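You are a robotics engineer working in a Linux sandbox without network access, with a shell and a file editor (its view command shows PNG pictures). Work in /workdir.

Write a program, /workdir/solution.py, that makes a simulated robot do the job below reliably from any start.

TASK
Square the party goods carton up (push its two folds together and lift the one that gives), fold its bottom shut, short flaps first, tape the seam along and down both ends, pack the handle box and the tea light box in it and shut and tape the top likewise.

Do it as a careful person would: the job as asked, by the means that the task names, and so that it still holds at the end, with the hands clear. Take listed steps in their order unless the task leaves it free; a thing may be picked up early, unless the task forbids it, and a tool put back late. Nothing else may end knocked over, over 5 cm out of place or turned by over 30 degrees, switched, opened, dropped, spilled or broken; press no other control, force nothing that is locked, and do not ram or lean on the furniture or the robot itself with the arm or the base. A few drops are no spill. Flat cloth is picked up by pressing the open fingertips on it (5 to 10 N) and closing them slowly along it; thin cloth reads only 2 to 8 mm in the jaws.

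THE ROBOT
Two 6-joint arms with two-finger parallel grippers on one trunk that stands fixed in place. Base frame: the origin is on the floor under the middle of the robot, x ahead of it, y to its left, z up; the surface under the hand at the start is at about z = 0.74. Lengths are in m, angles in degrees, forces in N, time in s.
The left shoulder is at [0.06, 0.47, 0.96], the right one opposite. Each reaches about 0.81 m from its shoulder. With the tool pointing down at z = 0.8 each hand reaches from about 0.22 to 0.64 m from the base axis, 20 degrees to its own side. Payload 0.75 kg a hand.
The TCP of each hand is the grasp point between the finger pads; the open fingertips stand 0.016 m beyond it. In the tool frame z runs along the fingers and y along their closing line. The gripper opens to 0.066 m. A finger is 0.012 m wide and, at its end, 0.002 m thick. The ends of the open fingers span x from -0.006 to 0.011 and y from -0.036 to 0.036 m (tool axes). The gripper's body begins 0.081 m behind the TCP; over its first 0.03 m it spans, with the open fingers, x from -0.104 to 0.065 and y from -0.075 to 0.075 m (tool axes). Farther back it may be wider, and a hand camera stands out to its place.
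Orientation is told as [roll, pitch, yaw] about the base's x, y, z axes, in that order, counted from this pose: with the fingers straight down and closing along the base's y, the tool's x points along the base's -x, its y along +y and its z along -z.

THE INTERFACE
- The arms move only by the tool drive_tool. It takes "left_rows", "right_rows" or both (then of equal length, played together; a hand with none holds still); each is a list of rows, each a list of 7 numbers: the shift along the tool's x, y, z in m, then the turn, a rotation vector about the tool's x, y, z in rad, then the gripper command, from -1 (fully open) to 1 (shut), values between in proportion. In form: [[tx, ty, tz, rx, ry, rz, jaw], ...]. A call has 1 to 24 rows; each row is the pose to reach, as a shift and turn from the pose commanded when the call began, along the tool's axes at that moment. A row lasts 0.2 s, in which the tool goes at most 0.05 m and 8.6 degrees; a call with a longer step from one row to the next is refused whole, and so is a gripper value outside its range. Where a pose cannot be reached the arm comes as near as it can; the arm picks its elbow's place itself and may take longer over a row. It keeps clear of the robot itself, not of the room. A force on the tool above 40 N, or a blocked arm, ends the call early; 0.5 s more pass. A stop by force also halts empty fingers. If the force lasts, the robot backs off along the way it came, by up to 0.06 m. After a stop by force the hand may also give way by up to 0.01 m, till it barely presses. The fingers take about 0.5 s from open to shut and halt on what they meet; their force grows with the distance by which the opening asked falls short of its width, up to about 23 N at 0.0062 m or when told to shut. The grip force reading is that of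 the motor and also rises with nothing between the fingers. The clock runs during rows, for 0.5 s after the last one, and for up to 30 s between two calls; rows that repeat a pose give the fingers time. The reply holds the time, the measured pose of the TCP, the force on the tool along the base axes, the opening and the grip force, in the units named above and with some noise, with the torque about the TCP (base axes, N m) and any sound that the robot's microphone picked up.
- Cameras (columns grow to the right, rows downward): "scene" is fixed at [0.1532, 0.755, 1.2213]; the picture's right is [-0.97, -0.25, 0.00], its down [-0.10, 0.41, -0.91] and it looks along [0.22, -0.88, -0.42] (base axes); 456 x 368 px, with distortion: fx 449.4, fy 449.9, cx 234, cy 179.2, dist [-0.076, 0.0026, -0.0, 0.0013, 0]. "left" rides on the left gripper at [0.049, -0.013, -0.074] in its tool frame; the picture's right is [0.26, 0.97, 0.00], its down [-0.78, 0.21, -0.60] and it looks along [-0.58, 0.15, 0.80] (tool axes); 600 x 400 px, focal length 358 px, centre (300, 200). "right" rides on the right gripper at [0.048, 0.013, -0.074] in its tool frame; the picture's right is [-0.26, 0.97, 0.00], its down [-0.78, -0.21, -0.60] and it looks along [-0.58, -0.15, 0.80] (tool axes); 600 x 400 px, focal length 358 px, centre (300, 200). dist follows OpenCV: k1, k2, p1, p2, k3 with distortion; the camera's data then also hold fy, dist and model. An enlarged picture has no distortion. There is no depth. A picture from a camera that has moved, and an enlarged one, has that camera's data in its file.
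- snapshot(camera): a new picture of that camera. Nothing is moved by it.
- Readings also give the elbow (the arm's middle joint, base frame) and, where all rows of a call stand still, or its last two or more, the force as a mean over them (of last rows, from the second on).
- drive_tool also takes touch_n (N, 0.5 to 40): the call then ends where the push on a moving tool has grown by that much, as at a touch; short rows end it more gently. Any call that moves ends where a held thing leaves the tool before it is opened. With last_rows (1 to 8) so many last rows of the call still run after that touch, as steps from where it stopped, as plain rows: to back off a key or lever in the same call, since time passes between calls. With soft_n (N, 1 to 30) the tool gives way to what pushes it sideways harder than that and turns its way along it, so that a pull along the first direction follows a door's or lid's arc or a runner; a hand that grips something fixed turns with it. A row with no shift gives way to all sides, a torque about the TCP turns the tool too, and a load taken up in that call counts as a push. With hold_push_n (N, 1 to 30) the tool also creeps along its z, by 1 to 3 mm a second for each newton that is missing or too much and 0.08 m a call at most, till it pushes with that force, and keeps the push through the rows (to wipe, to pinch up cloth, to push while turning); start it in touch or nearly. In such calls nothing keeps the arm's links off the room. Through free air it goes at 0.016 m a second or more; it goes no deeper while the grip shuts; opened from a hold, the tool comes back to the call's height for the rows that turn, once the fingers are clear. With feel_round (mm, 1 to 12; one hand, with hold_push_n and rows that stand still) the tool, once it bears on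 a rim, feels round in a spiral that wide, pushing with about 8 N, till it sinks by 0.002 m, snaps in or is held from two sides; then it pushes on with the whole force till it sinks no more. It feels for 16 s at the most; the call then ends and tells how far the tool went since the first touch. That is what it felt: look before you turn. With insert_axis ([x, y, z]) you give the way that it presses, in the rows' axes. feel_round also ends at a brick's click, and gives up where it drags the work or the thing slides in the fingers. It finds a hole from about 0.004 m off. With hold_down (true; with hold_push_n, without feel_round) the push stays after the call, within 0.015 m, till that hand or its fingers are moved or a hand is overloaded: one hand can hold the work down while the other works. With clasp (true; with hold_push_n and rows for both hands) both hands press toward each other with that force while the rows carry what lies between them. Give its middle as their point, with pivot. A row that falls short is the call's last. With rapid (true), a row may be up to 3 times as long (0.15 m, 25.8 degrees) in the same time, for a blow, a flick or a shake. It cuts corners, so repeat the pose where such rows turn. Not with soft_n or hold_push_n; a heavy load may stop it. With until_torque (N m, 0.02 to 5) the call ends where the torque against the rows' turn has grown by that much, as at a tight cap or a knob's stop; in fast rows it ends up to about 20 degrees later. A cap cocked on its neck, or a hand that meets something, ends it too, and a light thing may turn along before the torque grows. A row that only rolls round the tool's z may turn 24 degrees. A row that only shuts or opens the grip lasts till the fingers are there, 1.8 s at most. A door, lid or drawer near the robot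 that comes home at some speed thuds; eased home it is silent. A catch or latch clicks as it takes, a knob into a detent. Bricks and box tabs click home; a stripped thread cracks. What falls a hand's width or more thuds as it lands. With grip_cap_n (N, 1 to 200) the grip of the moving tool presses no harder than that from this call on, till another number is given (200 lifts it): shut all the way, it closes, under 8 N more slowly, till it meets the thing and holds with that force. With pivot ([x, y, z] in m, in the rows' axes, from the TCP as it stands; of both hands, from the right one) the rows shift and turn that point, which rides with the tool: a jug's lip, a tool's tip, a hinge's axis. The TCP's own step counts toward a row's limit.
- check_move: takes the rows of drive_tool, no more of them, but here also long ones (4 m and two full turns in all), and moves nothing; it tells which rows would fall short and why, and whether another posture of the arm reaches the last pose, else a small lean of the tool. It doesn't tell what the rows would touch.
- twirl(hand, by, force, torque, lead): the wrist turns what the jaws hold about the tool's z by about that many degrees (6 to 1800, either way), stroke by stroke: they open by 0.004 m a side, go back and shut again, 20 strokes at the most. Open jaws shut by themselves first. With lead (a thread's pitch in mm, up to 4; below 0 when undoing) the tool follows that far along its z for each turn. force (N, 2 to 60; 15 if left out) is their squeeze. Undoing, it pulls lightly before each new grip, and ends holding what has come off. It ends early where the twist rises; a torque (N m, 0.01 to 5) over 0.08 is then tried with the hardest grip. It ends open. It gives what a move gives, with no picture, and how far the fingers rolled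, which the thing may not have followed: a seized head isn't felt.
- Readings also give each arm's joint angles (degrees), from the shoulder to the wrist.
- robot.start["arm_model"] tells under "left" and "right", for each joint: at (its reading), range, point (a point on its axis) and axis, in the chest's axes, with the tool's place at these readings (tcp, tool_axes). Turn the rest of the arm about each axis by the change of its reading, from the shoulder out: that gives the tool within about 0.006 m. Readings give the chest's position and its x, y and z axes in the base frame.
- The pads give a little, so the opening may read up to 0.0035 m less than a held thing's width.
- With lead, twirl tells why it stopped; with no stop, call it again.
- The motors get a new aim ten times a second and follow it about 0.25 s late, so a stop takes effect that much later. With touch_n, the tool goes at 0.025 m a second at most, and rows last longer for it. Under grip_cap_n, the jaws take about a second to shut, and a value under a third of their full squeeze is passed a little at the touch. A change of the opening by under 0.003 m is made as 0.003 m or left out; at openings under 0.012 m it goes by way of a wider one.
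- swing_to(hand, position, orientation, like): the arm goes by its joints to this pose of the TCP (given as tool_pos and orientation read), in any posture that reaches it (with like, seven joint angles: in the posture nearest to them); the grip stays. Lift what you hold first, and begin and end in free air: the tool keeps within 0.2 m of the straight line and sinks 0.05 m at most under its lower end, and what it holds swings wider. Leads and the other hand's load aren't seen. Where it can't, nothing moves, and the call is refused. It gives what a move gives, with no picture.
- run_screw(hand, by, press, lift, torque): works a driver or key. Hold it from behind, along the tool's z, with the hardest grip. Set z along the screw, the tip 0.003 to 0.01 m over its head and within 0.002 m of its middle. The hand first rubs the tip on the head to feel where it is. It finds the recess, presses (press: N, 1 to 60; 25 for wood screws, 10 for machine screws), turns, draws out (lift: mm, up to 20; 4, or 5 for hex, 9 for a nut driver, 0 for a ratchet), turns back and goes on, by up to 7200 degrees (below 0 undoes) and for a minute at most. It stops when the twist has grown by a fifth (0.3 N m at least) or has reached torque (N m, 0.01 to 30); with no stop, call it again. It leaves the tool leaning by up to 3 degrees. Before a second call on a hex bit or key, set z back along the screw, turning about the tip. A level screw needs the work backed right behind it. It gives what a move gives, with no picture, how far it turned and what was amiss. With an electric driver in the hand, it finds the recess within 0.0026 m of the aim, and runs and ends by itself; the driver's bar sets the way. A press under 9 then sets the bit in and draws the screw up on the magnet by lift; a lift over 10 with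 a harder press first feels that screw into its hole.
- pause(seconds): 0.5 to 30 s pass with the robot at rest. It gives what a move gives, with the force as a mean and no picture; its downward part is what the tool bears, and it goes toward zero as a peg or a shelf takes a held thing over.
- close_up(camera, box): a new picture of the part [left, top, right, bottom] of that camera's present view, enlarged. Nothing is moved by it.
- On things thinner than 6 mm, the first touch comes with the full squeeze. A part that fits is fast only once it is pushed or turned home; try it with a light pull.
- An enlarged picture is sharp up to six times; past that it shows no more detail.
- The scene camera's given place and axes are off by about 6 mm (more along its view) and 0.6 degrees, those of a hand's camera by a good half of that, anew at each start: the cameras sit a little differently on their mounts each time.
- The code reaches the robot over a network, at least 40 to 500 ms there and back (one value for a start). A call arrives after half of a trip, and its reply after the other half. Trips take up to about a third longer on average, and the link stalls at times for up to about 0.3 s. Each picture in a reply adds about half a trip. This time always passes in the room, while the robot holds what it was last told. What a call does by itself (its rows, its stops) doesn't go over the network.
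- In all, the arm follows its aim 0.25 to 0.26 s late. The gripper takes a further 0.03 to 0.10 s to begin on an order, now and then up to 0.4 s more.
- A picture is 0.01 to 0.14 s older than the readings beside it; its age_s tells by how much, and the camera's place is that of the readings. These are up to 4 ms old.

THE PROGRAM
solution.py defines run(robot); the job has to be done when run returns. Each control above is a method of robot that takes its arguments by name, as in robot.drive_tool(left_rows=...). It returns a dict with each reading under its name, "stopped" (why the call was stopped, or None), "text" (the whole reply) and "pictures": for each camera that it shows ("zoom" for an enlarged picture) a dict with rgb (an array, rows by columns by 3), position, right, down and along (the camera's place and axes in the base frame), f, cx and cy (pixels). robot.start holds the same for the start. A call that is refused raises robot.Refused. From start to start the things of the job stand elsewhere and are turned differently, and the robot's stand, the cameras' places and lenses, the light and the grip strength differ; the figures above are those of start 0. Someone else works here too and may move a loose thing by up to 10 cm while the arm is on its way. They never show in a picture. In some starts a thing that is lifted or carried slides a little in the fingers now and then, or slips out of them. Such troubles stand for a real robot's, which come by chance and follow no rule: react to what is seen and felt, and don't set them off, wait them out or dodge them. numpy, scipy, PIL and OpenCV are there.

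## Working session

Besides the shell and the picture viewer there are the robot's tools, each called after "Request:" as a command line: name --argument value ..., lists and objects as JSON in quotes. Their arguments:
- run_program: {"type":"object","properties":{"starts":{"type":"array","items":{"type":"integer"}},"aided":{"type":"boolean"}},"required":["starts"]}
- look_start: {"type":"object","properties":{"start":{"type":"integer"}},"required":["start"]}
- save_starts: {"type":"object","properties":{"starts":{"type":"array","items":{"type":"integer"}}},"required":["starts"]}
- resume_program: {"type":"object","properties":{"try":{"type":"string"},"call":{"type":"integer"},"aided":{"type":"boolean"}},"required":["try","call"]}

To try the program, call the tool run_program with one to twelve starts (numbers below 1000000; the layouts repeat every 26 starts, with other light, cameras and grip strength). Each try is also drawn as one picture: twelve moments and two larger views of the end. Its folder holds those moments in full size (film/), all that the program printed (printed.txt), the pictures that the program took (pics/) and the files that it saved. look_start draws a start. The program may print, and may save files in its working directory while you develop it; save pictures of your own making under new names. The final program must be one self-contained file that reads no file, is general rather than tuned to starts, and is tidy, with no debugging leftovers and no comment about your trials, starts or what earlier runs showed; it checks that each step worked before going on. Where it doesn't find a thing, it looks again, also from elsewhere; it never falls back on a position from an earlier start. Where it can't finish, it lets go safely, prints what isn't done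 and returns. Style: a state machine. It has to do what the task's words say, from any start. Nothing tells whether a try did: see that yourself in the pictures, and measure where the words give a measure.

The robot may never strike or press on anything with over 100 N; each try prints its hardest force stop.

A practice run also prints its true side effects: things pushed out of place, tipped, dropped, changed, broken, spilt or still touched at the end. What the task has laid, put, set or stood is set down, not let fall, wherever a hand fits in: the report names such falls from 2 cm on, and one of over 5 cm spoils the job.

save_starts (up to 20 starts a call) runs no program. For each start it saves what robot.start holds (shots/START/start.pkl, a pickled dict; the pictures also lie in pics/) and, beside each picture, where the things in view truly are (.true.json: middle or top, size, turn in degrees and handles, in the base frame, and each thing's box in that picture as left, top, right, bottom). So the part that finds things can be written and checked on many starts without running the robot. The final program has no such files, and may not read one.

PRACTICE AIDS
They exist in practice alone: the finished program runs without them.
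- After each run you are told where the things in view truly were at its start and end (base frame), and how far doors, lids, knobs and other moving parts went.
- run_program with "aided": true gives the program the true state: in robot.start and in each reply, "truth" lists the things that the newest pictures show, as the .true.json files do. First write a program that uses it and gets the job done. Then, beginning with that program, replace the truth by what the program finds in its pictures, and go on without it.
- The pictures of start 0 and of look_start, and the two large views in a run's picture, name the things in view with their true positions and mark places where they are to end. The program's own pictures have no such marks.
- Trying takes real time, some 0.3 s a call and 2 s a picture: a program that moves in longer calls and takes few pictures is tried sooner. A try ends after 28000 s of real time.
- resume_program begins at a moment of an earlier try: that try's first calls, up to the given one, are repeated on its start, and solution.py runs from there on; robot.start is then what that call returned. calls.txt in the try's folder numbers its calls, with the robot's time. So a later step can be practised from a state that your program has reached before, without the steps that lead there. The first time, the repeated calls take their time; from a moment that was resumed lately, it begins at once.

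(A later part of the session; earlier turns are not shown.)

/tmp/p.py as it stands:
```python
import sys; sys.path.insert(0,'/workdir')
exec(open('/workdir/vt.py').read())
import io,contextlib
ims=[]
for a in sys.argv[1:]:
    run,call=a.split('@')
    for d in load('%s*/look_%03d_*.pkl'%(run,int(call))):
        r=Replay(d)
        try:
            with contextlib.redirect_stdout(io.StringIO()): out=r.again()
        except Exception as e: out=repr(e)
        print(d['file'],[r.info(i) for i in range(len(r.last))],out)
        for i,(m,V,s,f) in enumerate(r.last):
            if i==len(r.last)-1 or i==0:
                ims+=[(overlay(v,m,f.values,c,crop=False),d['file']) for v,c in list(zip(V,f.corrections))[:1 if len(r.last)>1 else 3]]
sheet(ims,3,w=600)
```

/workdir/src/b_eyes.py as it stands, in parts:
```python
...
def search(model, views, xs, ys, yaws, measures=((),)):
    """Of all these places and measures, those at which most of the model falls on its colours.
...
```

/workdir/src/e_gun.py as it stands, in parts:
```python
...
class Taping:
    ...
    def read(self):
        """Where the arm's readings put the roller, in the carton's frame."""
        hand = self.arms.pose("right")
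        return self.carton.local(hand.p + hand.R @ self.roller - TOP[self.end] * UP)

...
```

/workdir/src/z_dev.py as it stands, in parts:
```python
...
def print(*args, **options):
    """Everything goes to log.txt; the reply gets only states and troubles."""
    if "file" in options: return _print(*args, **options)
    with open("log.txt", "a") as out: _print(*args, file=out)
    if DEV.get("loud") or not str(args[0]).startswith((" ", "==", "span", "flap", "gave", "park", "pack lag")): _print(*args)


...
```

```bash
cd /workdir && sed -n '/^class CartonWork/,$p' src/c_hands.py; grep -n "" runs/145_start132/trace.txt | awk -F: '{print}' | grep -E "^\S+:? *(2(1[4-9]|2[0-9]))" | head -5; head -3 runs/145_start132/trace.txt
```

```text
class CartonWork:
    """The moves that the two hands make on the carton."""

    def __init__(self, arms):
        self.arms = arms

    def drag(self, start, goal, grips):
        """Slides the flat blank under the fingertips; grips says how far along it each hand presses."""
        arms, steps = self.arms, math.ceil(max(start.distance(goal) / 0.02, abs(goal.yaw - start.yaw) / 4, 1))
        places = [start.toward(goal, share) for share in np.linspace(0, 1, steps + 1)]
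        paths = {hand: self.pressing_path(hand, places, along) for hand, along in grips.items()}
        if not all(paths.values()):
            return False
        push = dict.fromkeys(paths, 0.0)

        def press(index):
            arms.move(**{hand: pushing(hand, path[index], -push[hand] * UP) for hand, path in paths.items()},
                      step=0.015)
            for hand in paths:
                push[hand] += np.clip(0.4 * (PRESS - arms.force(hand)[2]), -5, 5)

        arms.swing(**{hand: shifted(path[0], 0.12 * UP) for hand, path in paths.items()})
        arms.move(**{hand: shifted(path[0], 0.015 * UP) for hand, path in paths.items()})
        for _ in range(8):
            press(0)
            if all(arms.force(hand)[2] > 0.7 * PRESS for hand in paths):
                break
        for index in range(1, steps + 1):
            press(index)
        arms.move(**{hand: shifted(path[-1], 0.03 * UP) for hand, path in paths.items()}, step=0.015)
        arms.move(**{hand: shifted(path[-1], 0.12 * UP) for hand, path in paths.items()})
        return True

    @staticmethod
    def pressing_path(hand, places, along):
        """The most upright hand that reaches a spot of the blank at all of its places, if any does."""
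        across = float(np.clip(min(place.point(along)[0] for place in places) - 0.35, -0.09, 0.04))
        points = [place.point(along, across, TABLE + 0.012) for place in places]
        lean = azimuth_of(SHOULDER[hand] - np.mean(points, axis=0))
        for tilt in (5, 15, 23, 30):
            path = [tip_at(point, leaning(lean, tilt), SHUT) for point in points]
            if within_reach(hand, shifted(path[0], 0.12 * UP), *path, shifted(path[-1], 0.12 * UP)):
                return path
        return None

    def raise_fold(self, blank, opening):
        """Pushes the two folds together and lifts the right one, till the carton lies open on its side.

        That fold gives only when its upper layer is pushed. So the right hand, leaning outward,
        stands on its outer finger, and the opening sets the height of the inner one.
        """
        arms = self.arms
        along = heading(blank.yaw)
        jaws = {"left": SHUT, "right": jaw_for(opening)}
        axes = {hand: leaning(blank.yaw + 90 - 90 * SIDE[hand], 29, -90 * SIDE[hand]) for hand in HANDS}
        inner = {"left": TIP, "right": TIP + vec(0, opening / 2, 0)}
        standing = {"left": TABLE, "right": TABLE + opening * sind(29)}

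        def finger(hand, point, inward=0.0, down=0.0):
            force = -inward * SIDE[hand] * along - down * UP
            return pushing(hand, Pose(point - axes[hand] @ inner[hand], axes[hand], jaws[hand]), force)

        def beside(hand, rise, down=0.0):
            return finger(hand, blank.point(FOLDS[hand] + SIDE[hand] * 0.018, 0, standing[hand] + rise), 0, down)

        def where(hand):
            pose = arms.pose(hand)
            return pose.p + pose.R @ inner[hand]

        arms.swing(**{hand: beside(hand, 0.13) for hand in HANDS})
        arms.both(lambda hand: beside(hand, 0.02))
        hovering = HANDS
        for rise in np.arange(0.008, -0.012, -0.003):
            if hovering:
                arms.move(**{hand: beside(hand, rise, 8) for hand in hovering}, step=0.006)
            hovering = [hand for hand in hovering if arms.force(hand)[2] < 9]
        floor, stop = where("left")[2], where("right")
        arms.move(right=finger("right", stop, 0, 12))

        def anchor():
            return blank.point(blank.local(where("left"))[0], 0, floor)

        half, down, track = (FOLDS["left"] - FOLDS["right"]) / 2, 6.5, [anchor()]
        while len(track) < 16:
            arms.move(left=finger("left", anchor(), 15, down), step=0.008)
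            track.append(anchor())
            apart = self.spare(half) > 0.028
            if len(track) > 2 and np.linalg.norm(track[-1] - track[-3]) < 0.003 and not apart:
                break
            sticking = apart and np.linalg.norm(track[-1] - track[-2]) < 0.003
            riding = where("left")[2] - floor - 0.002
            down = np.clip(down + 800 * riding - 1.5 * sticking, min(3, down - 3 * sticking), 10)
        self.check_clasp(half)
        jaws["right"] = jaw_for(opening + 0.004)
        corner = where("left")
        arms.move(left=finger("left", corner, 15, 9), right=finger("right", stop, 20, 10), step=0.006, hold=2)
        arms.move(right=finger("right", where("right") + 0.025 * UP, 21), step=0.005, hold=2)
        corner, length = where("left"), np.linalg.norm(where("left") - where("right"))

        def lifting(angle, force, down=0.0):
            point = corner - (length - 0.17 + 0.17 * cosd(angle)) * along + (0.006 + 0.17 * sind(angle)) * UP
            inward, _, up = force * unit(corner - point) @ rot_z(blank.yaw)
            return finger("right", point, inward, down - up)

        arms.move(left=finger("left", corner, 11, 8), right=[lifting(20, 18), lifting(30, 14), lifting(38, 11)],
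                  step=0.01)
        print("gave", length - np.linalg.norm(where("left") - where("right")))  # DEV
        gave = np.linalg.norm(where("left") - where("right")) < length - 0.008
        if gave:
            arms.move(left=finger("left", corner, 9, 8), right=lifting(50, 7), step=0.01)
            axes["left"] = leaning(blank.yaw, 45, -90)
            arms.move(left=finger("left", corner, 5, 6), step=0.01)
            arms.move(right=[lifting(angle, 5) for angle in range(55, 106, 5)], step=0.015)
            arms.move(left=finger("left", corner, 1, 2), right=lifting(105, 0, 5), step=0.01)
        else:
            arms.move(right=[lifting(25, 10), lifting(10, 10), lifting(2, 8)], step=0.01)
        arms.move(left=[finger("left", corner + out * along + up * UP)
                        for out, up in ((0.006, 0.005), (0.028, 0.03), (0.14, 0.25))], step=0.02)
        if gave:
            arms.move(right=[lifting(angle, 0) for angle in range(111, OVERBEND + 1, 4)], step=0.012, hold=2)
            arms.move(right=[lifting(angle, 0) for angle in range(OVERBEND, 110, -4)], step=0.012)
        arms.move(right=[finger("right", where("right") - distance * axes["right"][:, 2])
                         for distance in (0.01, 0.05, 0.15)], step=0.012)

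    def roll(self, start, goal, way):
        """Clasps two opposite walls and turns the carton about the line between the hands.

        The hands stay nearly square to the walls, since a fingertip that leans slides off. The open left
        hand meets its wall first and gives the turn; the shut right hand bears on one point opposite.
        """
        arms = self.arms
        half = HALF_WIDTH if way.wall % 180 else HALF_LENGTH
        start_z, goal_z = way.heights
        jaws = {"left": OPEN, "right": SHUT}

        def palm(hand, place, z, angle, outside):
            frame = rot_z(place.yaw + way.wall - 90)
            offset = vec(way.offset[0], SIDE[hand] * (half + outside), way.offset[1])
            axes = rot_x(SIDE[hand] * way.droop) @ rot_y(way.twist + angle) @ leaning(SIDE[hand] * 90, 90)
            return tip_at(place.point(z=z) + frame @ rot_y(angle) @ offset, frame @ axes, jaws[hand])

        def clasp(hand, place, z, angle):
            force = -SIDE[hand] * squeeze * heading(place.yaw + way.wall)
            return pushing(hand, palm(hand, place, z, angle, 0), force)

        def height(angle):
            return (rot_y(angle) @ vec(way.offset[0], 0, way.offset[1]))[2]

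        def tips():
            return np.mean([arms.tip(hand)[2] for hand in HANDS])

        arms.swing(**{hand: palm(hand, start, start_z + 0.2, 0, 0.08) for hand in HANDS})
        arms.both(lambda hand: palm(hand, start, start_z + 0.004, 0, 0.05))
        arms.both(lambda hand: palm(hand, start, start_z + 0.004, 0, 0.01 - 0.02 * SIDE[hand]), step=0.012)
        for squeeze in CLASPS:
            with contextlib.suppress(Trouble):
                arms.both(lambda hand: clasp(hand, start, start_z + 0.004, 0), step=0.01, hold=2)
                break
        else:
            raise Trouble("the hands are stopped short of their clasp")
        self.check_clasp(half)
        sag = tips() - start_z - height(0)
        arms.both(lambda hand: [clasp(hand, start.toward(goal, share), start_z + 0.025, 0)
                                for share in np.linspace(0, 1, 6)], step=0.02, turn=5.1, hold=0)
        arms.both(lambda hand: [clasp(hand, goal, ROLLING_AXIS - height(angle), angle)
                                for angle in np.linspace(0, way.angle, abs(way.angle) // 10 + 1) if way.angle]
                  + [clasp(hand, goal, goal_z + 0.02, way.angle)], step=0.02, turn=5.1)
        self.check_clasp(half)
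        drop = tips() - (goal_z + height(way.angle) + sag) + 0.004
        arms.both(lambda hand: shifted(arms.command[hand], -drop * UP), step=0.008)
        arms.both(lambda hand: palm(hand, goal, goal_z + 0.005, way.angle, 0.03), step=0.01)
        arms.both(lambda hand: palm(hand, goal, goal_z + 0.2, way.angle, 0.09))

    def spare(self, half):
        """By how much the hands' tips are farther apart than twice half."""
        return np.linalg.norm(self.arms.tip("left") - self.arms.tip("right")) - 2 * half

    def check_clasp(self, half):
        print("span", round(self.spare(half), 4))  # DEV
        if not -0.028 < self.spare(half) < 0.045:
            raise Trouble("the carton is not between the hands")

    def steer(self, start, goal, rim):
        """Slides and turns the carton, holding it by the long flap that stands nearer to the right hand."""
        arms = self.arms

        def hand(place, rise, jaw):
            point = place.point(0, HALF_WIDTH - BOARD / 2, rim + FLAP - 0.03 + rise)
            return tip_at(point, leaning(place.yaw + 180, 12), jaw)

        arms.swing(right=hand(start, 0.07, OPEN))
        trim = arms.settle(right=hand(start, 0.07, OPEN))["right"]
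        arms.move(right=shifted(hand(start, 0, OPEN), trim), step=0.015)
        arms.grip("right", SHUT, hold=4, grip_cap_n=200)
        self.check_pinch("right")
        steps = math.ceil(max(abs(goal.yaw - start.yaw) / 5, 1))
        arms.move(right=[shifted(hand(start.toward(goal, share), 0.004, SHUT), trim)
                         for share in np.linspace(0, 1, steps + 1)], step=0.015)
        arms.settle(axes=(1, 1, 0), tolerance=0.003, right=hand(goal, 0, SHUT))
        arms.grip("right", OPEN)
        arms.move(right=shifted(arms.command["right"], 0.08 * UP), step=0.025)

    def break_creases(self, flaps, carton, goal, rim, fresh):
        """Pinches two opposite flaps, which draws the limp carton square, takes it to goal and bends the flaps in.

        A fresh crease resists and then gives at once, so each flap stays caged between its hand's fingers.
        A flap that has given before leans in and is not pinched, only pushed.
        """
        arms = self.arms

        def cage(hand, place, angle, rise=0.0, jaw=None):
            wall = Place(place.x, place.y, place.yaw + flaps.wall + 90 - 90 * SIDE[hand])
            lean = np.interp(angle, (0, flaps.bend), flaps.leans)
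            opening = 0.027 * sind(angle + lean) + 0.004 if angle else 0
            point = wall.point(flaps.hinge - 0.058 * sind(angle) - opening / 2 * cosd(lean), flaps.nearer * SIDE[hand],
                               rim + flaps.lift + 0.058 * cosd(angle) + opening / 2 * sind(lean) + rise)
            axes = rot_z(wall.yaw) @ rot_y(lean + 150 * rise) @ leaning(90 * SIDE[hand], flaps.tilt)
            return tip_at(point, axes, jaw_for(opening) if jaw is None else jaw)

        over = {hand: cage(hand, carton, 0, 0.06, OPEN) for hand in HANDS}
        arms.swing(**over)
        trims = arms.settle(**over)
        arms.both(lambda hand: shifted(cage(hand, carton, 0, 0, OPEN), trims[hand]), step=0.02)
        arms.both(lambda hand: shifted(cage(hand, carton, 0), trims[hand]), hold=4, grip_cap_n=200)
        for hand in HANDS * fresh:
            self.check_pinch(hand)
        arms.both(lambda hand: [shifted(cage(hand, carton.toward(goal, share), 0, 0.002), trims[hand])
                                for share in np.linspace(0, 1, 5)], step=0.012, turn=4)
        for angle in np.linspace(0, flaps.bend, 10)[1:]:
            arms.both(lambda hand: shifted(cage(hand, goal, angle), trims[hand]), step=0.005, hold=0)
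        held_back = max(np.linalg.norm((arms.pose(hand).p - arms.command[hand].p)[:2]) for hand in HANDS)
        print("flap held back", round(held_back, 3))  # DEV
        arms.both(lambda hand: shifted(cage(hand, goal, 40, 0.06, jaw_for(0.04)), trims[hand]), step=0.02)
        return held_back < 0.028

    def check_pinch(self, hand):
        print("flap", self.arms.width(hand))  # DEV
        if not 0.0005 < self.arms.width(hand) < 0.008:
            raise Trouble("the flap is not between the fingers")

    def crease_short_flaps(self, carton, rim):
        """Presses both short flaps in against their walls, so that they stay below the rim when let go.

        The hands are twisted, which lets their bodies sink in between the long flaps. Where the
        carton is out of square, the flaps' corners catch on the rim, and a sway frees them.
        """
        arms = self.arms

        def finger(hand, angle, radius, tilt, sway=0.0):
            outward = 90 - 90 * SIDE[hand]
            point = flap_point(carton, outward, 0.12, rim, angle, radius, sway)
            return tip_at(point, leaning(carton.yaw + outward, tilt, 180 + TWIST * SIDE[hand]), SHUT)

        def pressing(hand, tilt):
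            while stretch(hand, finger(hand, 152 - tilt, 0.05, tilt)) > 0.59:
                tilt += 2
            return pushing(hand, finger(hand, 152 - tilt, 0.05, tilt), 9 * SIDE[hand] * heading(carton.yaw) - 3 * UP)

        arms.swing(**{hand: shifted(finger(hand, 5, 0.06, 25), 0.09 * UP) for hand in HANDS})
        arms.both(lambda hand: finger(hand, 5, 0.065, 25))
        arms.both(lambda hand: [finger(hand, 58, 0.055, 25), finger(hand, 80, 0.048, 22)], step=0.015, hold=0)
        for sway in (0, -0.008, -0.016, 0.008, 0.016, -0.012, -0.024, 0):
            arms.both(lambda hand: pushing(hand, finger(hand, 108, 0.045, 18, sway), -8 * UP), step=0.008, hold=2)
            if max(arms.tip(hand)[2] for hand in HANDS) < rim - 0.006:
                break
        else:
            raise Trouble("the short flaps do not pass the rim")
        arms.both(lambda hand: [finger(hand, 125, 0.045, 10), finger(hand, 140, 0.045, 8)], step=0.015, hold=0)
        for lean in (0, 13, -13, 0):
            arms.both(lambda hand: pressing(hand, lean * SIDE[hand] if lean else 5), step=0.012, turn=4, hold=3)
        arms.both(lambda hand: [finger(hand, angle, 0.045, 6) for angle in (135, 110, 85)]
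                  + [shifted(finger(hand, 85, 0.04, 5), 0.04 * UP), shifted(finger(hand, 85, 0.03, 25), 0.12 * UP)],
                  step=0.02)

    def shut_long_flaps(self, carton, rim):
        """Folds both long flaps down and leaves the left hand astride the seam, holding them."""
        arms = self.arms

        def fingers(hand, angle, radius=0.058, tilt=45, rise=0.0):
            outward, sideways = -90 * SIDE[hand], 0.03 * (hand == "right")
            point = flap_point(carton, outward, 0.085, rim + BOARD, angle, radius, sideways) + rise * UP
            return tip_at(point, leaning(carton.yaw + outward, tilt), OPEN)

        arms.swing(**{hand: fingers(hand, -10, 0.07, 55, 0.05) for hand in HANDS})
        arms.both(lambda hand: fingers(hand, -5, 0.066, 55))
        arms.both(lambda hand: [fingers(hand, 30, 0.064, 50), fingers(hand, 50, 0.062)]
                  + [fingers(hand, angle) for angle in (62, 74, 85)] + [pushing(hand, fingers(hand, 90), -14 * UP)],
                  step=0.012)
        arms.move(left=[fingers("left", angle) for angle in (75, 55, 35)] + [fingers("left", 20, tilt=52, rise=0.04)],
                  step=0.02)
        self.hold_seam(carton, rim + BOARD)
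        arms.move(right=[fingers("right", 90, rise=0.02), fingers("right", 30, 0.08, rise=0.02),
                         fingers("right", -45, 0.09, rise=0.06)], step=0.02)

    def hold_seam(self, carton, top):
        """Brings the left hand down astride the near end of the seam, taking the left flap along."""
        arms = self.arms

        def astride(across, height):
            return leant_in(carton.point(0.078, across, top + height), carton.yaw - 22, 30, 0)

        arms.swing(left=astride(-0.05, 0.10))
        arms.move(left=astride(-0.04, 0.06))
        trim = arms.settle(axes=(1, 1, 0), left=astride(-0.04, 0.06))["left"]
        arms.move(left=[shifted(astride(*stage), trim) for stage in ((-0.02, 0.04), (-0.008, 0.025), (0, 0.008))],
                  step=0.012)
        self.bear_down(shifted(astride(0, 0), trim))

    def bear_down(self, pose):
        """Presses the left hand on the carton's top, whose height is felt since the readings may be off."""
        for rise in (0.014, 0.007, 0):
            self.arms.move(left=pushing("left", shifted(pose, rise * UP), -18 * UP), step=0.01)
            if self.arms.force("left")[2] > 20:
                break

    def lift_left(self):
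        """Takes the left hand off the carton's top and to the side."""
        lifted = drawn_in("left", shifted(self.arms.pose("left", OPEN), 0.025 * UP))
        self.arms.move(left=[lifted, shifted(lifted, vec(0.02, 0.2, 0.04))], step=0.025)

    def watch_from_left(self, carton, top):
        """Turns the left hand's camera on the carton's top from the side, clear of the gun's way."""
        sight, camera = unit(vec(-0.34, 0.12, 0.93)), vec(0.049, -0.013, -0.074)
        axes = leaning(86, 60, 180)
        self.arms.swing(left=Pose(carton.point(-0.015, 0, top) - axes @ (0.37 * sight + camera), axes, OPEN))

    def steady(self, carton, top):
        """Presses on the left flap from the side, clear of the seam, so that the carton does not slide."""
        arms = self.arms

        def fingers(across, height):
            return leant_in(carton.point(0, across, top + height), carton.yaw - 90, 30, 180)

        arms.swing(left=fingers(-0.2, 0.06))
        arms.move(left=fingers(-0.06, 0.026), step=0.025)
        trim = arms.settle(axes=(1, 1, 0), tolerance=0.003, left=fingers(-0.06, 0.026))["left"]
        self.bear_down(shifted(fingers(-0.066, 0), trim))
165:[215] shut_long_flaps:1253 l (389 -42 1068) d(0 4 0) F(-8 8 -3) w66 r (359 -247 1071) d(-1 -2 3) F(0 -2 3) w66   
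166:[216] shut_long_flaps:1254 l (390 -50 1022) d(3 2 7) F(2 -1 2) w66 r (362 -241 1019) d(-0 -2 4) F(1 -0 2) w66   
167:[217] shut_long_flaps:1255 l (366 -112 930) d(-0 -1 9) F(-0 1 2) w66 r (380 -177 946) d(4 2 10) F(2 1 8) w66   
168:[218] shut_long_flaps:1258 l (382 -77 1033) d(2 -1 -12) F(13 -13 2) w66   
169:[219] hold_seam:1271 l (299 -73 1039) d(-0 -2 -10) F(4 -13 2) w66   
[1] see:1902 r (335 -324 1065) d(-0 -0 -6) F(2 1 -4) w66   
[4] see:1902 l (344 440 1066) d(1 2 -4) F(7 1 3) w66 r (343 -160 1070) d(0 -2 -1) F(-4 -5 -3) w66   
[8] pick:1387 l (355 46 874) d(-6 0 2) F(-5 7 1) w66   
```

```bash
cd /workdir && python3 /tmp/p.py 145_start132@214 145_start132@228 145_start132@229; ls runs/145_start132/film
```

```text
145_start132/look_214_standing ['sup 0.82 [139, 129, 211] spr [5.  4.6 0.6] rot [4.7 3.1 0.5] sw [-0.1 -0.2  1.1] ds [-5. -2. -4.]'] Standing(place=Place(x=np.float64(0.3600958216351857), y=np.float64(-0.14106235883745377), yaw=np.float64(163.39439623787436)), skew=np.float64(-1.5212469272217302), short_flaps=array([84.893, 96.408]), long_flaps=array([33.532, 17.132]))
145_start132/look_228_standing ['sup 0.74 [132, 197] spr [5.5 5.5 0.9] rot [1.3 0.4] sw [0.1 0.9] ds [  2. -11.  -1.]'] Standing(place=Place(x=np.float64(0.3477769512482596), y=np.float64(-0.23568515250260455), yaw=np.float64(178.24446493404017)), skew=np.float64(-1.7444202574588006), short_flaps=array([88.516, 84.796]), long_flaps=array([55.254, 55.58 ]))
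145_start132/look_229_seam_closed ['sup 0.51 [68] spr [7.3 5.7 1.7] rot [3.9] sw [-0.1] ds [ 0. -8.  1.]'] True
00_0s.png
01_43s.png
02_86s.png
03_143s.png
04_212s.png
05_299s.png
06_375s.png
07_436s.png
08_525s.png
09_563s.png
10_599s.png
11_639s.png
```

View /workdir/view/a.png

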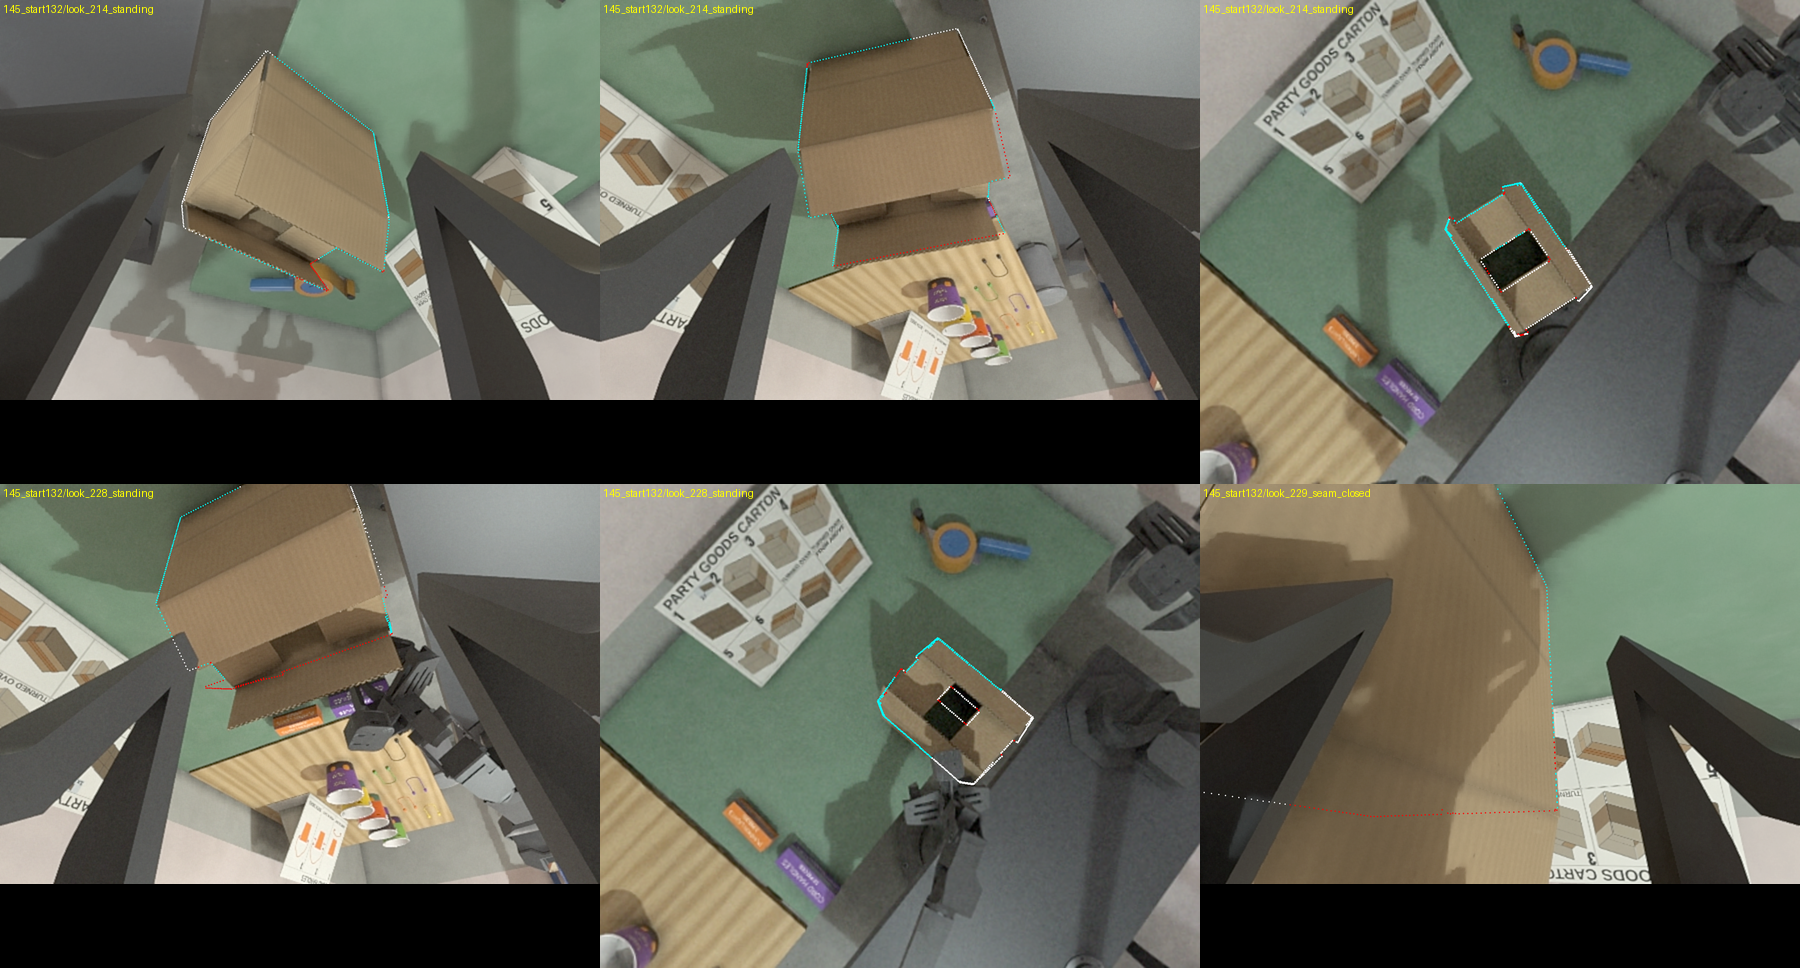

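```bash
cd /workdir && grep -E "^\[(20[0-9]|21[0-9]|22[0-8])\]" runs/145_start132/trace.txt | cut -c1-150; python3 - <<'EOF'
import glob,re
for f in sorted(glob.glob('/workdir/runs/1[345]*_start*/log.txt')):
    L=open(f).read().split('\n')
    for i,l in enumerate(L):
        if 'fold_long_flaps t=' in l and l.startswith('=='):
            pre=[x for x in L[max(0,i-4):i] if 'standing' in x][-1:]; hb=[x for x in L[max(0,i-5):i] if 'held back' in x][-1:]
            post=[x for x in L[i+1:i+4] if 'standing' in x][:1]; seam=[x for x in L[i+1:i+5] if 'seam ' in x][:1]; sc=[x for x in L[i+1:i+5] if 'seam_closed' in x][:1]
            g=lambda x: (re.search(r'\((\S+ \S+ \S+)\)',x[0]).group(1)+' '+re.search(r'long (\[.*?\])',x[0]).group(1)) if x and 'long' in x[0] else '-'
            print(f.split('/')[-2],l.split()[2][0],g(pre),hb[0].split()[-1] if hb else '','->',g(post),seam[0].strip()[5:] if seam else '',sc[0].split()[2] if sc else '')
EOF
```

```text
[200] break_creases:1196 l (360 -38 1009) d(2 -1 3) F(6 -14 9) w2 r (319 -206 1009) d(1 -3 2) F(-2 -3 -0) w2   
[201] break_creases:1199 l (356 -43 1006) d(1 5 1) F(-6 14 -4) w12 r (320 -193 1007) d(-1 -3 1) F(-2 -4 0) w12   
[202] break_creases:1199 l (362 -51 1006) d(8 6 1) F(3 -3 4) w16 r (323 -185 1007) d(1 -3 2) F(-0 -2 4) w16   
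[203] break_creases:1199 l (364 -57 1003) d(12 8 -1) F(2 2 4) w20 r (326 -177 1006) d(2 -3 2) F(-1 -1 6) w20   
[204] break_creases:1199 l (365 -63 1003) d(16 10 1) F(4 -4 8) w24 r (330 -171 1004) d(4 -4 2) F(1 -2 8) w24   
[205] break_creases:1199 l (365 -68 1003) d(16 11 3) F(-1 9 3) w26 r (332 -165 1001) d(4 -5 1) F(1 -3 5) w28   
[206] break_creases:1199 l (364 -75 1001) d(17 11 5) F(3 -2 9) w30 r (334 -159 1000) d(5 -6 2) F(0 -3 6) w28   
[207] break_creases:1199 l (366 -80 1004) d(21 11 11) F(3 2 10) w31 r (337 -155 995) d(7 -7 1) F(-1 -4 3) w31   
[208] break_creases:1199 l (365 -84 1005) d(20 12 16) F(-1 9 9) w32 r (338 -152 990) d(7 -8 -0) F(1 -2 5) w31   
[209] break_creases:1199 l (364 -89 1007) d(20 9 23) F(3 2 16) w33 r (337 -146 984) d(5 -5 -1) F(1 0 5) w31   
[210] break_creases:1202 l (349 -86 1040) d(2 -0 -17) F(2 -3 -3) w40 r (328 -154 1048) d(-1 -1 -10) F(1 1 -5) w41   
[211] see:1902 l (258 173 1211) d(1 -0 -6) F(-1 0 -5) w66 r (258 -424 1214) d(1 -1 -3) F(1 0 -4) w66   
[215] shut_long_flaps:1253 l (389 -42 1068) d(0 4 0) F(-8 8 -3) w66 r (359 -247 1071) d(-1 -2 3) F(0 -2 3) w66   
[216] shut_long_flaps:1254 l (390 -50 1022) d(3 2 7) F(2 -1 2) w66 r (362 -241 1019) d(-0 -2 4) F(1 -0 2) w66   
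[217] shut_long_flaps:1255 l (366 -112 930) d(-0 -1 9) F(-0 1 2) w66 r (380 -177 946) d(4 2 10) F(2 1 8) w66   
[218] shut_long_flaps:1258 l (382 -77 1033) d(2 -1 -12) F(13 -13 2) w66   
[219] hold_seam:1271 l (299 -73 1039) d(-0 -2 -10) F(4 -13 2) w66   
[220] hold_seam:1272 l (297 -80 1010) d(-0 0 1) F(3 -8 4) w66   
[221] hold_seam:1274 l (290 -114 965) d(5 5 8) F(-3 15 2) w65   
[222] bear_down:1281 l (287 -111 933) d(4 3 7) F(-4 16 -0) w66   
[223] bear_down:1281 l (286 -112 929) d(4 1 10) F(0 -3 5) w65   
[224] bear_down:1281 l (287 -113 925) d(4 0 13) F(1 -0 7) w65   
[225] shut_long_flaps:1261 r (349 -295 1070) d(3 -1 -1) F(6 2 1) w66   
[226] see:1902 r (253 -440 1215) d(0 -1 -2) F(0 1 -4) w66   
132_start26 b 360 -147 168.5 [31. 20.] 0.022 -> 358 -155 170.6 [90. 95.] 1 -1.2 0.49 True
132_start26 t 404 -100 165.4 [26. 28.] 0.013 -> 398 -98 165.4 [95. 91.] -0 -4.2 0.45 True
132_start26 t 404 -100 167.1 [88. 90.]  -> 403 -95 167.0 [87. 89.] 0 -0.3 0.07 True
132_start26 t 398 -92 166.4 [89. 90.]  -> 397 -87 166.2 [88. 89.] -3 2.4 0.07 False
132_start26 t 393 -83 165.5 [88. 88.]  -> 392 -80 165.0 [89. 88.] 6 -3.9 0.08 True
132_start26 t 387 -77 164.9 [88. 89.]  -> 386 -72 164.6 [89. 88.] 7 -4.5 0.08 True
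132_start27 b 362 -125 170.4 [19. 36.]  -> 357 -130 171.2 [89. 94.]  False
132_start27 b 359 -112 170.7 [57. 55.]  -> 352 -122 170.8 [88. 95.]  False
132_start27 b 352 -116 167.4 [57. 55.]  -> 344 -127 167.5 [89. 95.] -13 -3.0 0.43 True
132_start27 b 344 -121 161.6 [89. 91.]  -> 338 -132 161.7 [84. 93.]  False
132_start27 b 337 -123 158.5 [86. 90.]  -> 328 -133 158.2 [83. 93.]  False
132_start27 b 336 -120 156.3 [87. 90.]  -> 328 -131 156.1 [84. 93.]  False
132_start29 b 363 -141 166.4 [33. 18.] 0.015 -> 361 -157 167.2 [92. 93.] 4 0.0 0.05 False
132_start29 b 355 -127 166.2 [51. 50.]  -> 353 -130 167.5 [93. 94.] 0 0.3 0.18 True
132_start39 b 374 -119 162.7 [26. 30.] 0.017 -> 371 -138 161.6 [91. 95.] -6 -2.7 0.10 True
132_start39 t 398 -111 163.8 [24. 31.] 0.019 -> 398 -108 163.4 [98. 89.] -7 -3.0 0.16 True
132_start39 t 388 -104 162.9 [58. 51.]  -> 391 -104 162.4 [98. 90.] -5 -2.4 0.10 True
132_start47 b 364 -142 169.4 [31. 19.] 0.021 -> 345 -179 169.4 [93. 94.] 16 0.0 0.26 False
132_start47 b 360 -137 168.3 [52. 54.]  -> 352 -161 168.8 [92. 95.] 0 1.2 0.05 False
132_start47 b 362 -138 170.9 [52. 54.]  -> 355 -159 169.7 [92. 94.] -8 3.3 0.08 True
132_start47 b 361 -146 170.1 [88. 89.]  -> 336 -164 169.0 [92. 91.] -18 4.5 0.09 True
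132_start48 b 370 -127 165.9 [28. 36.] 0.016 -> 368 -139 163.6 [93. 94.] 2 -0.9 0.50 True
132_start48 t 398 -110 166.3 [26. 26.] 0.008 -> 390 -103 167.2 [96. 91.] 1 -3.0 0.42 True
134_start52 b 375 -121 162.3 [26. 31.] 0.017 -> 371 -130 161.8 [92. 93.] 1 -0.9 0.50 True
134_start52 t 401 -106 164.5 [27. 29.] 0.012 -> 396 -103 164.9 [95. 91.] -6 -4.5 0.43 True
134_start56 b 370 -126 166.9 [31. 26.] 0.016 -> 369 -123 170.3 [92. 96.] -5 0.3 0.41 True
134_start61 b 370 -112 163.8 [15. 37.] 0.021 -> 372 -115 162.3 [96. 91.] 0 -0.6 0.48 True
134_start61 t 393 -124 166.8 [28. 15.] 0.023 -> 379 -128 170.4 [97. 90.] 2 -1.2 0.05 True
134_start62 b 372 -128 162.8 [29. 30.] 0.012 -> 363 -147 165.8 [94. 96.] -2 -0.6 0.06 True
134_start62 t 402 -113 163.2 [25. 30.] 0.012 -> 404 -114 162.0 [98. 78.] -6 -0.9 0.13 True
134_start63 b 370 -130 166.6 [29. 23.] 0.009 -> 378 -138 162.7 [92. 93.] 2 0.6 0.49 True
134_start63 t 400 -112 166.4 [26. 23.] 0.008 -> 402 -113 165.9 [93. 93.] 12 0.9 0.46 True
134_start63 t 388 -105 166.5 [56. 54.]  -> 395 -103 165.8 [93. 93.] 12 0.3 0.41 True
134_start64 b 350 -135 168.0 [31. 14.]  -> 345 -158 167.9 [92. 96.] -8 3.0 0.07 True
134_start64 t 398 -109 164.6 [23. 31.] 0.013 -> 393 -107 164.0 [96. 91.] -7 -1.5 0.14 True
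134_start67 b 368 -130 166.4 [28. 27.] 0.009 -> 367 -137 166.1 [91. 95.] -2 -2.7 0.43 True
134_start67 t 403 -109 166.9 [25. 25.] 0.007 -> 393 -105 167.6 [96. 87.] 0 -6.0 0.41 True
134_start67 t 389 -100 166.8 [86. 91.]  -> 387 -97 166.9 [89. 88.] -16 -3.0 0.37 True
134_start69 b 367 -127 163.7 [29. 27.] 0.012 -> 364 -125 163.5 [92. 94.] -3 -1.5 0.47 True
134_start69 t 406 -107 163.3 [26. 28.] 0.012 -> 398 -102 164.9 [97. 90.] -4 -0.3 0.47 True
136_start105 b 366 -120 164.3 [30. 35.] 0.019 -> 370 -125 165.1 [90. 95.] -6 -0.9 0.43 True
136_start111 b 366 -134 165.2 [29. 19.] 0.019 -> 361 -145 165.5 [91. 93.] -2 -0.9 0.48 True
136_start111 t 399 -112 166.0 [27. 24.] 0.01 -> 393 -108 166.0 [96. 88.] 18 -3.9 0.35 True
136_start112 b 361 -141 165.9 [34. 19.] 0.018 -> 368 -152 167.4 [95. 95.] -2 0.0 0.08 True
136_start112 t 397 -114 165.2 [26. 27.] 0.017 -> 393 -109 165.4 [97. 90.] 6 -0.6 0.10 True
136_start117 b 370 -117 164.9 [27. 34.] 0.017 -> 377 -120 164.8 [91. 93.] -5 -1.2 0.11 True
136_start117 t 400 -100 161.8 [24. 32.] 0.02 -> 398 -94 161.3 [97. 90.] -9 -3.3 0.15 True
136_start118 b 363 -138 168.8 [32. 14.] 0.016 -> 366 -144 171.0 [90. 95.] -3 -0.9 0.49 True
136_start118 t 397 -103 164.6 [27. 28.] 0.012 -> 400 -91 166.0 [97. 89.] 2 -1.8 0.46 True
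136_start120 b 369 -125 167.3 [28. 31.] 0.019 -> 370 -133 166.5 [91. 96.] 5 3.0 0.25 True
136_start120 t 399 -108 164.8 [25. 30.] 0.018 -> 397 -102 164.8 [97. 89.] 8 3.9 0.30 True
136_start122 b 374 -102 163.3 [16. 35.] 0.015 -> 374 -102 165.8 [94. 93.] 7 1.5 0.46 True
136_start122 t 411 -106 161.9 [18. 30.] 0.014 -> 400 -98 163.2 [96. 90.] 11 1.5 0.44 True
136_start123 b 374 -124 166.6 [29. 20.] 0.01 -> 374 -119 166.9 [92. 94.] 2 -0.9 0.47 True
136_start123 b 357 -111 168.3 [86. 87.]  -> 357 -115 168.0 [84. 88.] 2 -0.3 0.06 True
136_start123 t 401 -101 164.1 [26. 28.] 0.01 -> 399 -94 166.1 [96. 91.] 7 -2.1 0.48 True
136_start124 b 370 -144 167.2 [32. 19.] 0.017 -> 367 -161 167.9 [91. 94.] -4 4.2 0.45 True
136_start124 b 360 -131 167.9 [51. 54.]  -> 362 -139 167.0 [92. 95.] -2 0.6 0.47 True
136_start124 t 395 -114 167.1 [27. 26.] 0.015 -> 390 -113 167.9 [93. 92.] -5 1.2 0.45 True
136_start125 b 364 -131 168.7 [27. 23.] 0.015 -> 359 -170 167.2 [94. 88.] -0 -2.7 0.05 True
136_start125 t 388 -113 168.6 [24. 28.] 0.014 -> 392 -127 166.0 [90. 90.] 5 0.3 0.06 True
136_start126 b 365 -130 166.5 [30. 26.] 0.013 -> 356 -144 166.7 [91. 94.] 0 -3.9 0.44 True
136_start126 t 405 -112 165.7 [29. 28.] 0.009 -> 397 -105 165.6 [98. 89.] -13 -4.5 0.41 True
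136_start127 b 367 -133 164.4 [28. 19.] 0.024 -> 355 -151 162.1 [92. 92.] -2 -1.8 0.07 True
136_start127 t 395 -110 165.9 [24. 26.] 0.016 -> 387 -102 165.5 [66. 55.] -2 -2.4 0.08 True
145_start130 b 375 -127 164.3 [31. 29.] 0.014 -> 367 -139 164.0 [92. 94.] 2 -4.8 0.44 True
145_start130 b 354 -129 168.9 [88. 92.]  -> 350 -130 169.6 [87. 90.] -0 0.3 0.04 True
145_start132 b 360 -141 163.4 [34. 17.] 0.021 -> 348 -236 178.2 [55. 56.] 2 0.0 0.01 True
145_start133 b 365 -133 164.5 [30. 27.] 0.015 -> 366 -135 165.0 [88. 93.] -2 -0.9 0.12 True
145_start133 b 336 -139 158.0 [55. 52.]  -> 332 -143 161.0 [96. 88.] -2 0.0 0.11 True
145_start134 b 371 -121 166.6 [30. 24.] 0.013 -> 411 -132 160.5 [92. 95.] 2 4.8 0.38 True
145_start134 b 367 -113 163.3 [54. 52.]  -> 376 -109 161.8 [96. 91.] 8 5.7 0.34 True
145_start134 t 400 -104 164.2 [26. 25.] 0.013 -> 405 -93 166.0 [97. 93.] -14 0.0 0.15 True
145_start135 b 371 -124 162.7 [26. 33.] 0.011 -> 369 -128 163.6 [60. 54.] -2 -2.1 0.47 True
145_start135 t 403 -111 162.4 [24. 28.] 0.01 -> 398 -103 163.0 [95. 94.] 8 -6.0 0.42 True
145_start135 t 397 -107 162.5 [89. 90.]  -> 396 -100 162.5 [89. 90.] 20 -0.9 0.32 True
145_start136 b 373 -117 164.2 [25. 32.] 0.023 -> 369 -130 163.7 [93. 94.] 2 1.5 0.12 True
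145_start136 t 404 -105 164.5 [24. 30.] 0.016 -> 396 -99 164.5 [96. 90.] -6 -2.7 0.11 True
145_start139 b 367 -127 165.7 [24. 26.] 0.011 -> 358 -139 167.2 [92. 94.] -2 -1.8 0.49 True
145_start139 t 395 -119 165.3 [28. 18.] 0.014 -> 381 -111 166.3 [97. 88.] -10 -3.3 0.38 True
145_start140 b 367 -124 163.6 [27. 33.] 0.015 -> 360 -133 164.0 [90. 92.] -5 0.3 0.17 True
145_start140 t 398 -118 164.5 [26. 27.] 0.008 -> 388 -123 165.3 [95. 90.] -11 0.0 0.11 True
145_start141 b 369 -128 166.3 [31. 25.] 0.011 -> 364 -129 167.1 [92. 94.] 3 -0.6 0.46 True
145_start141 t 400 -107 166.5 [25. 22.] 0.006 -> 393 -101 166.3 [96. 90.] 8 -3.9 0.42 True
145_start142 b 373 -120 164.2 [23. 30.] 0.014 -> 367 -138 164.1 [94. 94.] -1 -0.6 0.12 True
145_start142 t 401 -109 164.5 [24. 31.] 0.016 -> 392 -105 164.4 [97. 90.] 6 0.3 0.13 True
145_start142 t 393 -104 162.5 [84. 86.]  -> 393 -103 162.9 [89. 88.] -7 -1.5 0.32 True
145_start142 t 386 -102 160.7 [89. 91.]  -> 387 -100 160.8 [90. 88.] 4 -1.8 0.33 True
145_start142 t 379 -98 158.9 [89. 91.]  -> 382 -96 158.4 [89. 88.] -8 -1.2 0.34 True
145_start145 b 372 -125 166.9 [27. 19.] 0.011 -> 369 -121 167.6 [96. 95.] 2 -1.5 0.48 True
145_start145 t 402 -105 166.1 [26. 22.] 0.011 -> 392 -98 167.9 [98. 90.] 1 -6.0 0.07 True
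145_start147 b 370 -125 164.0 [27. 28.] 0.009 -> 374 -119 162.2 [92. 94.] 2 0.9 0.46 True
145_start147 t 400 -106 164.4 [23. 29.] 0.009 -> 398 -97 165.5 [97. 88.] 14 -2.4 0.40 True
```

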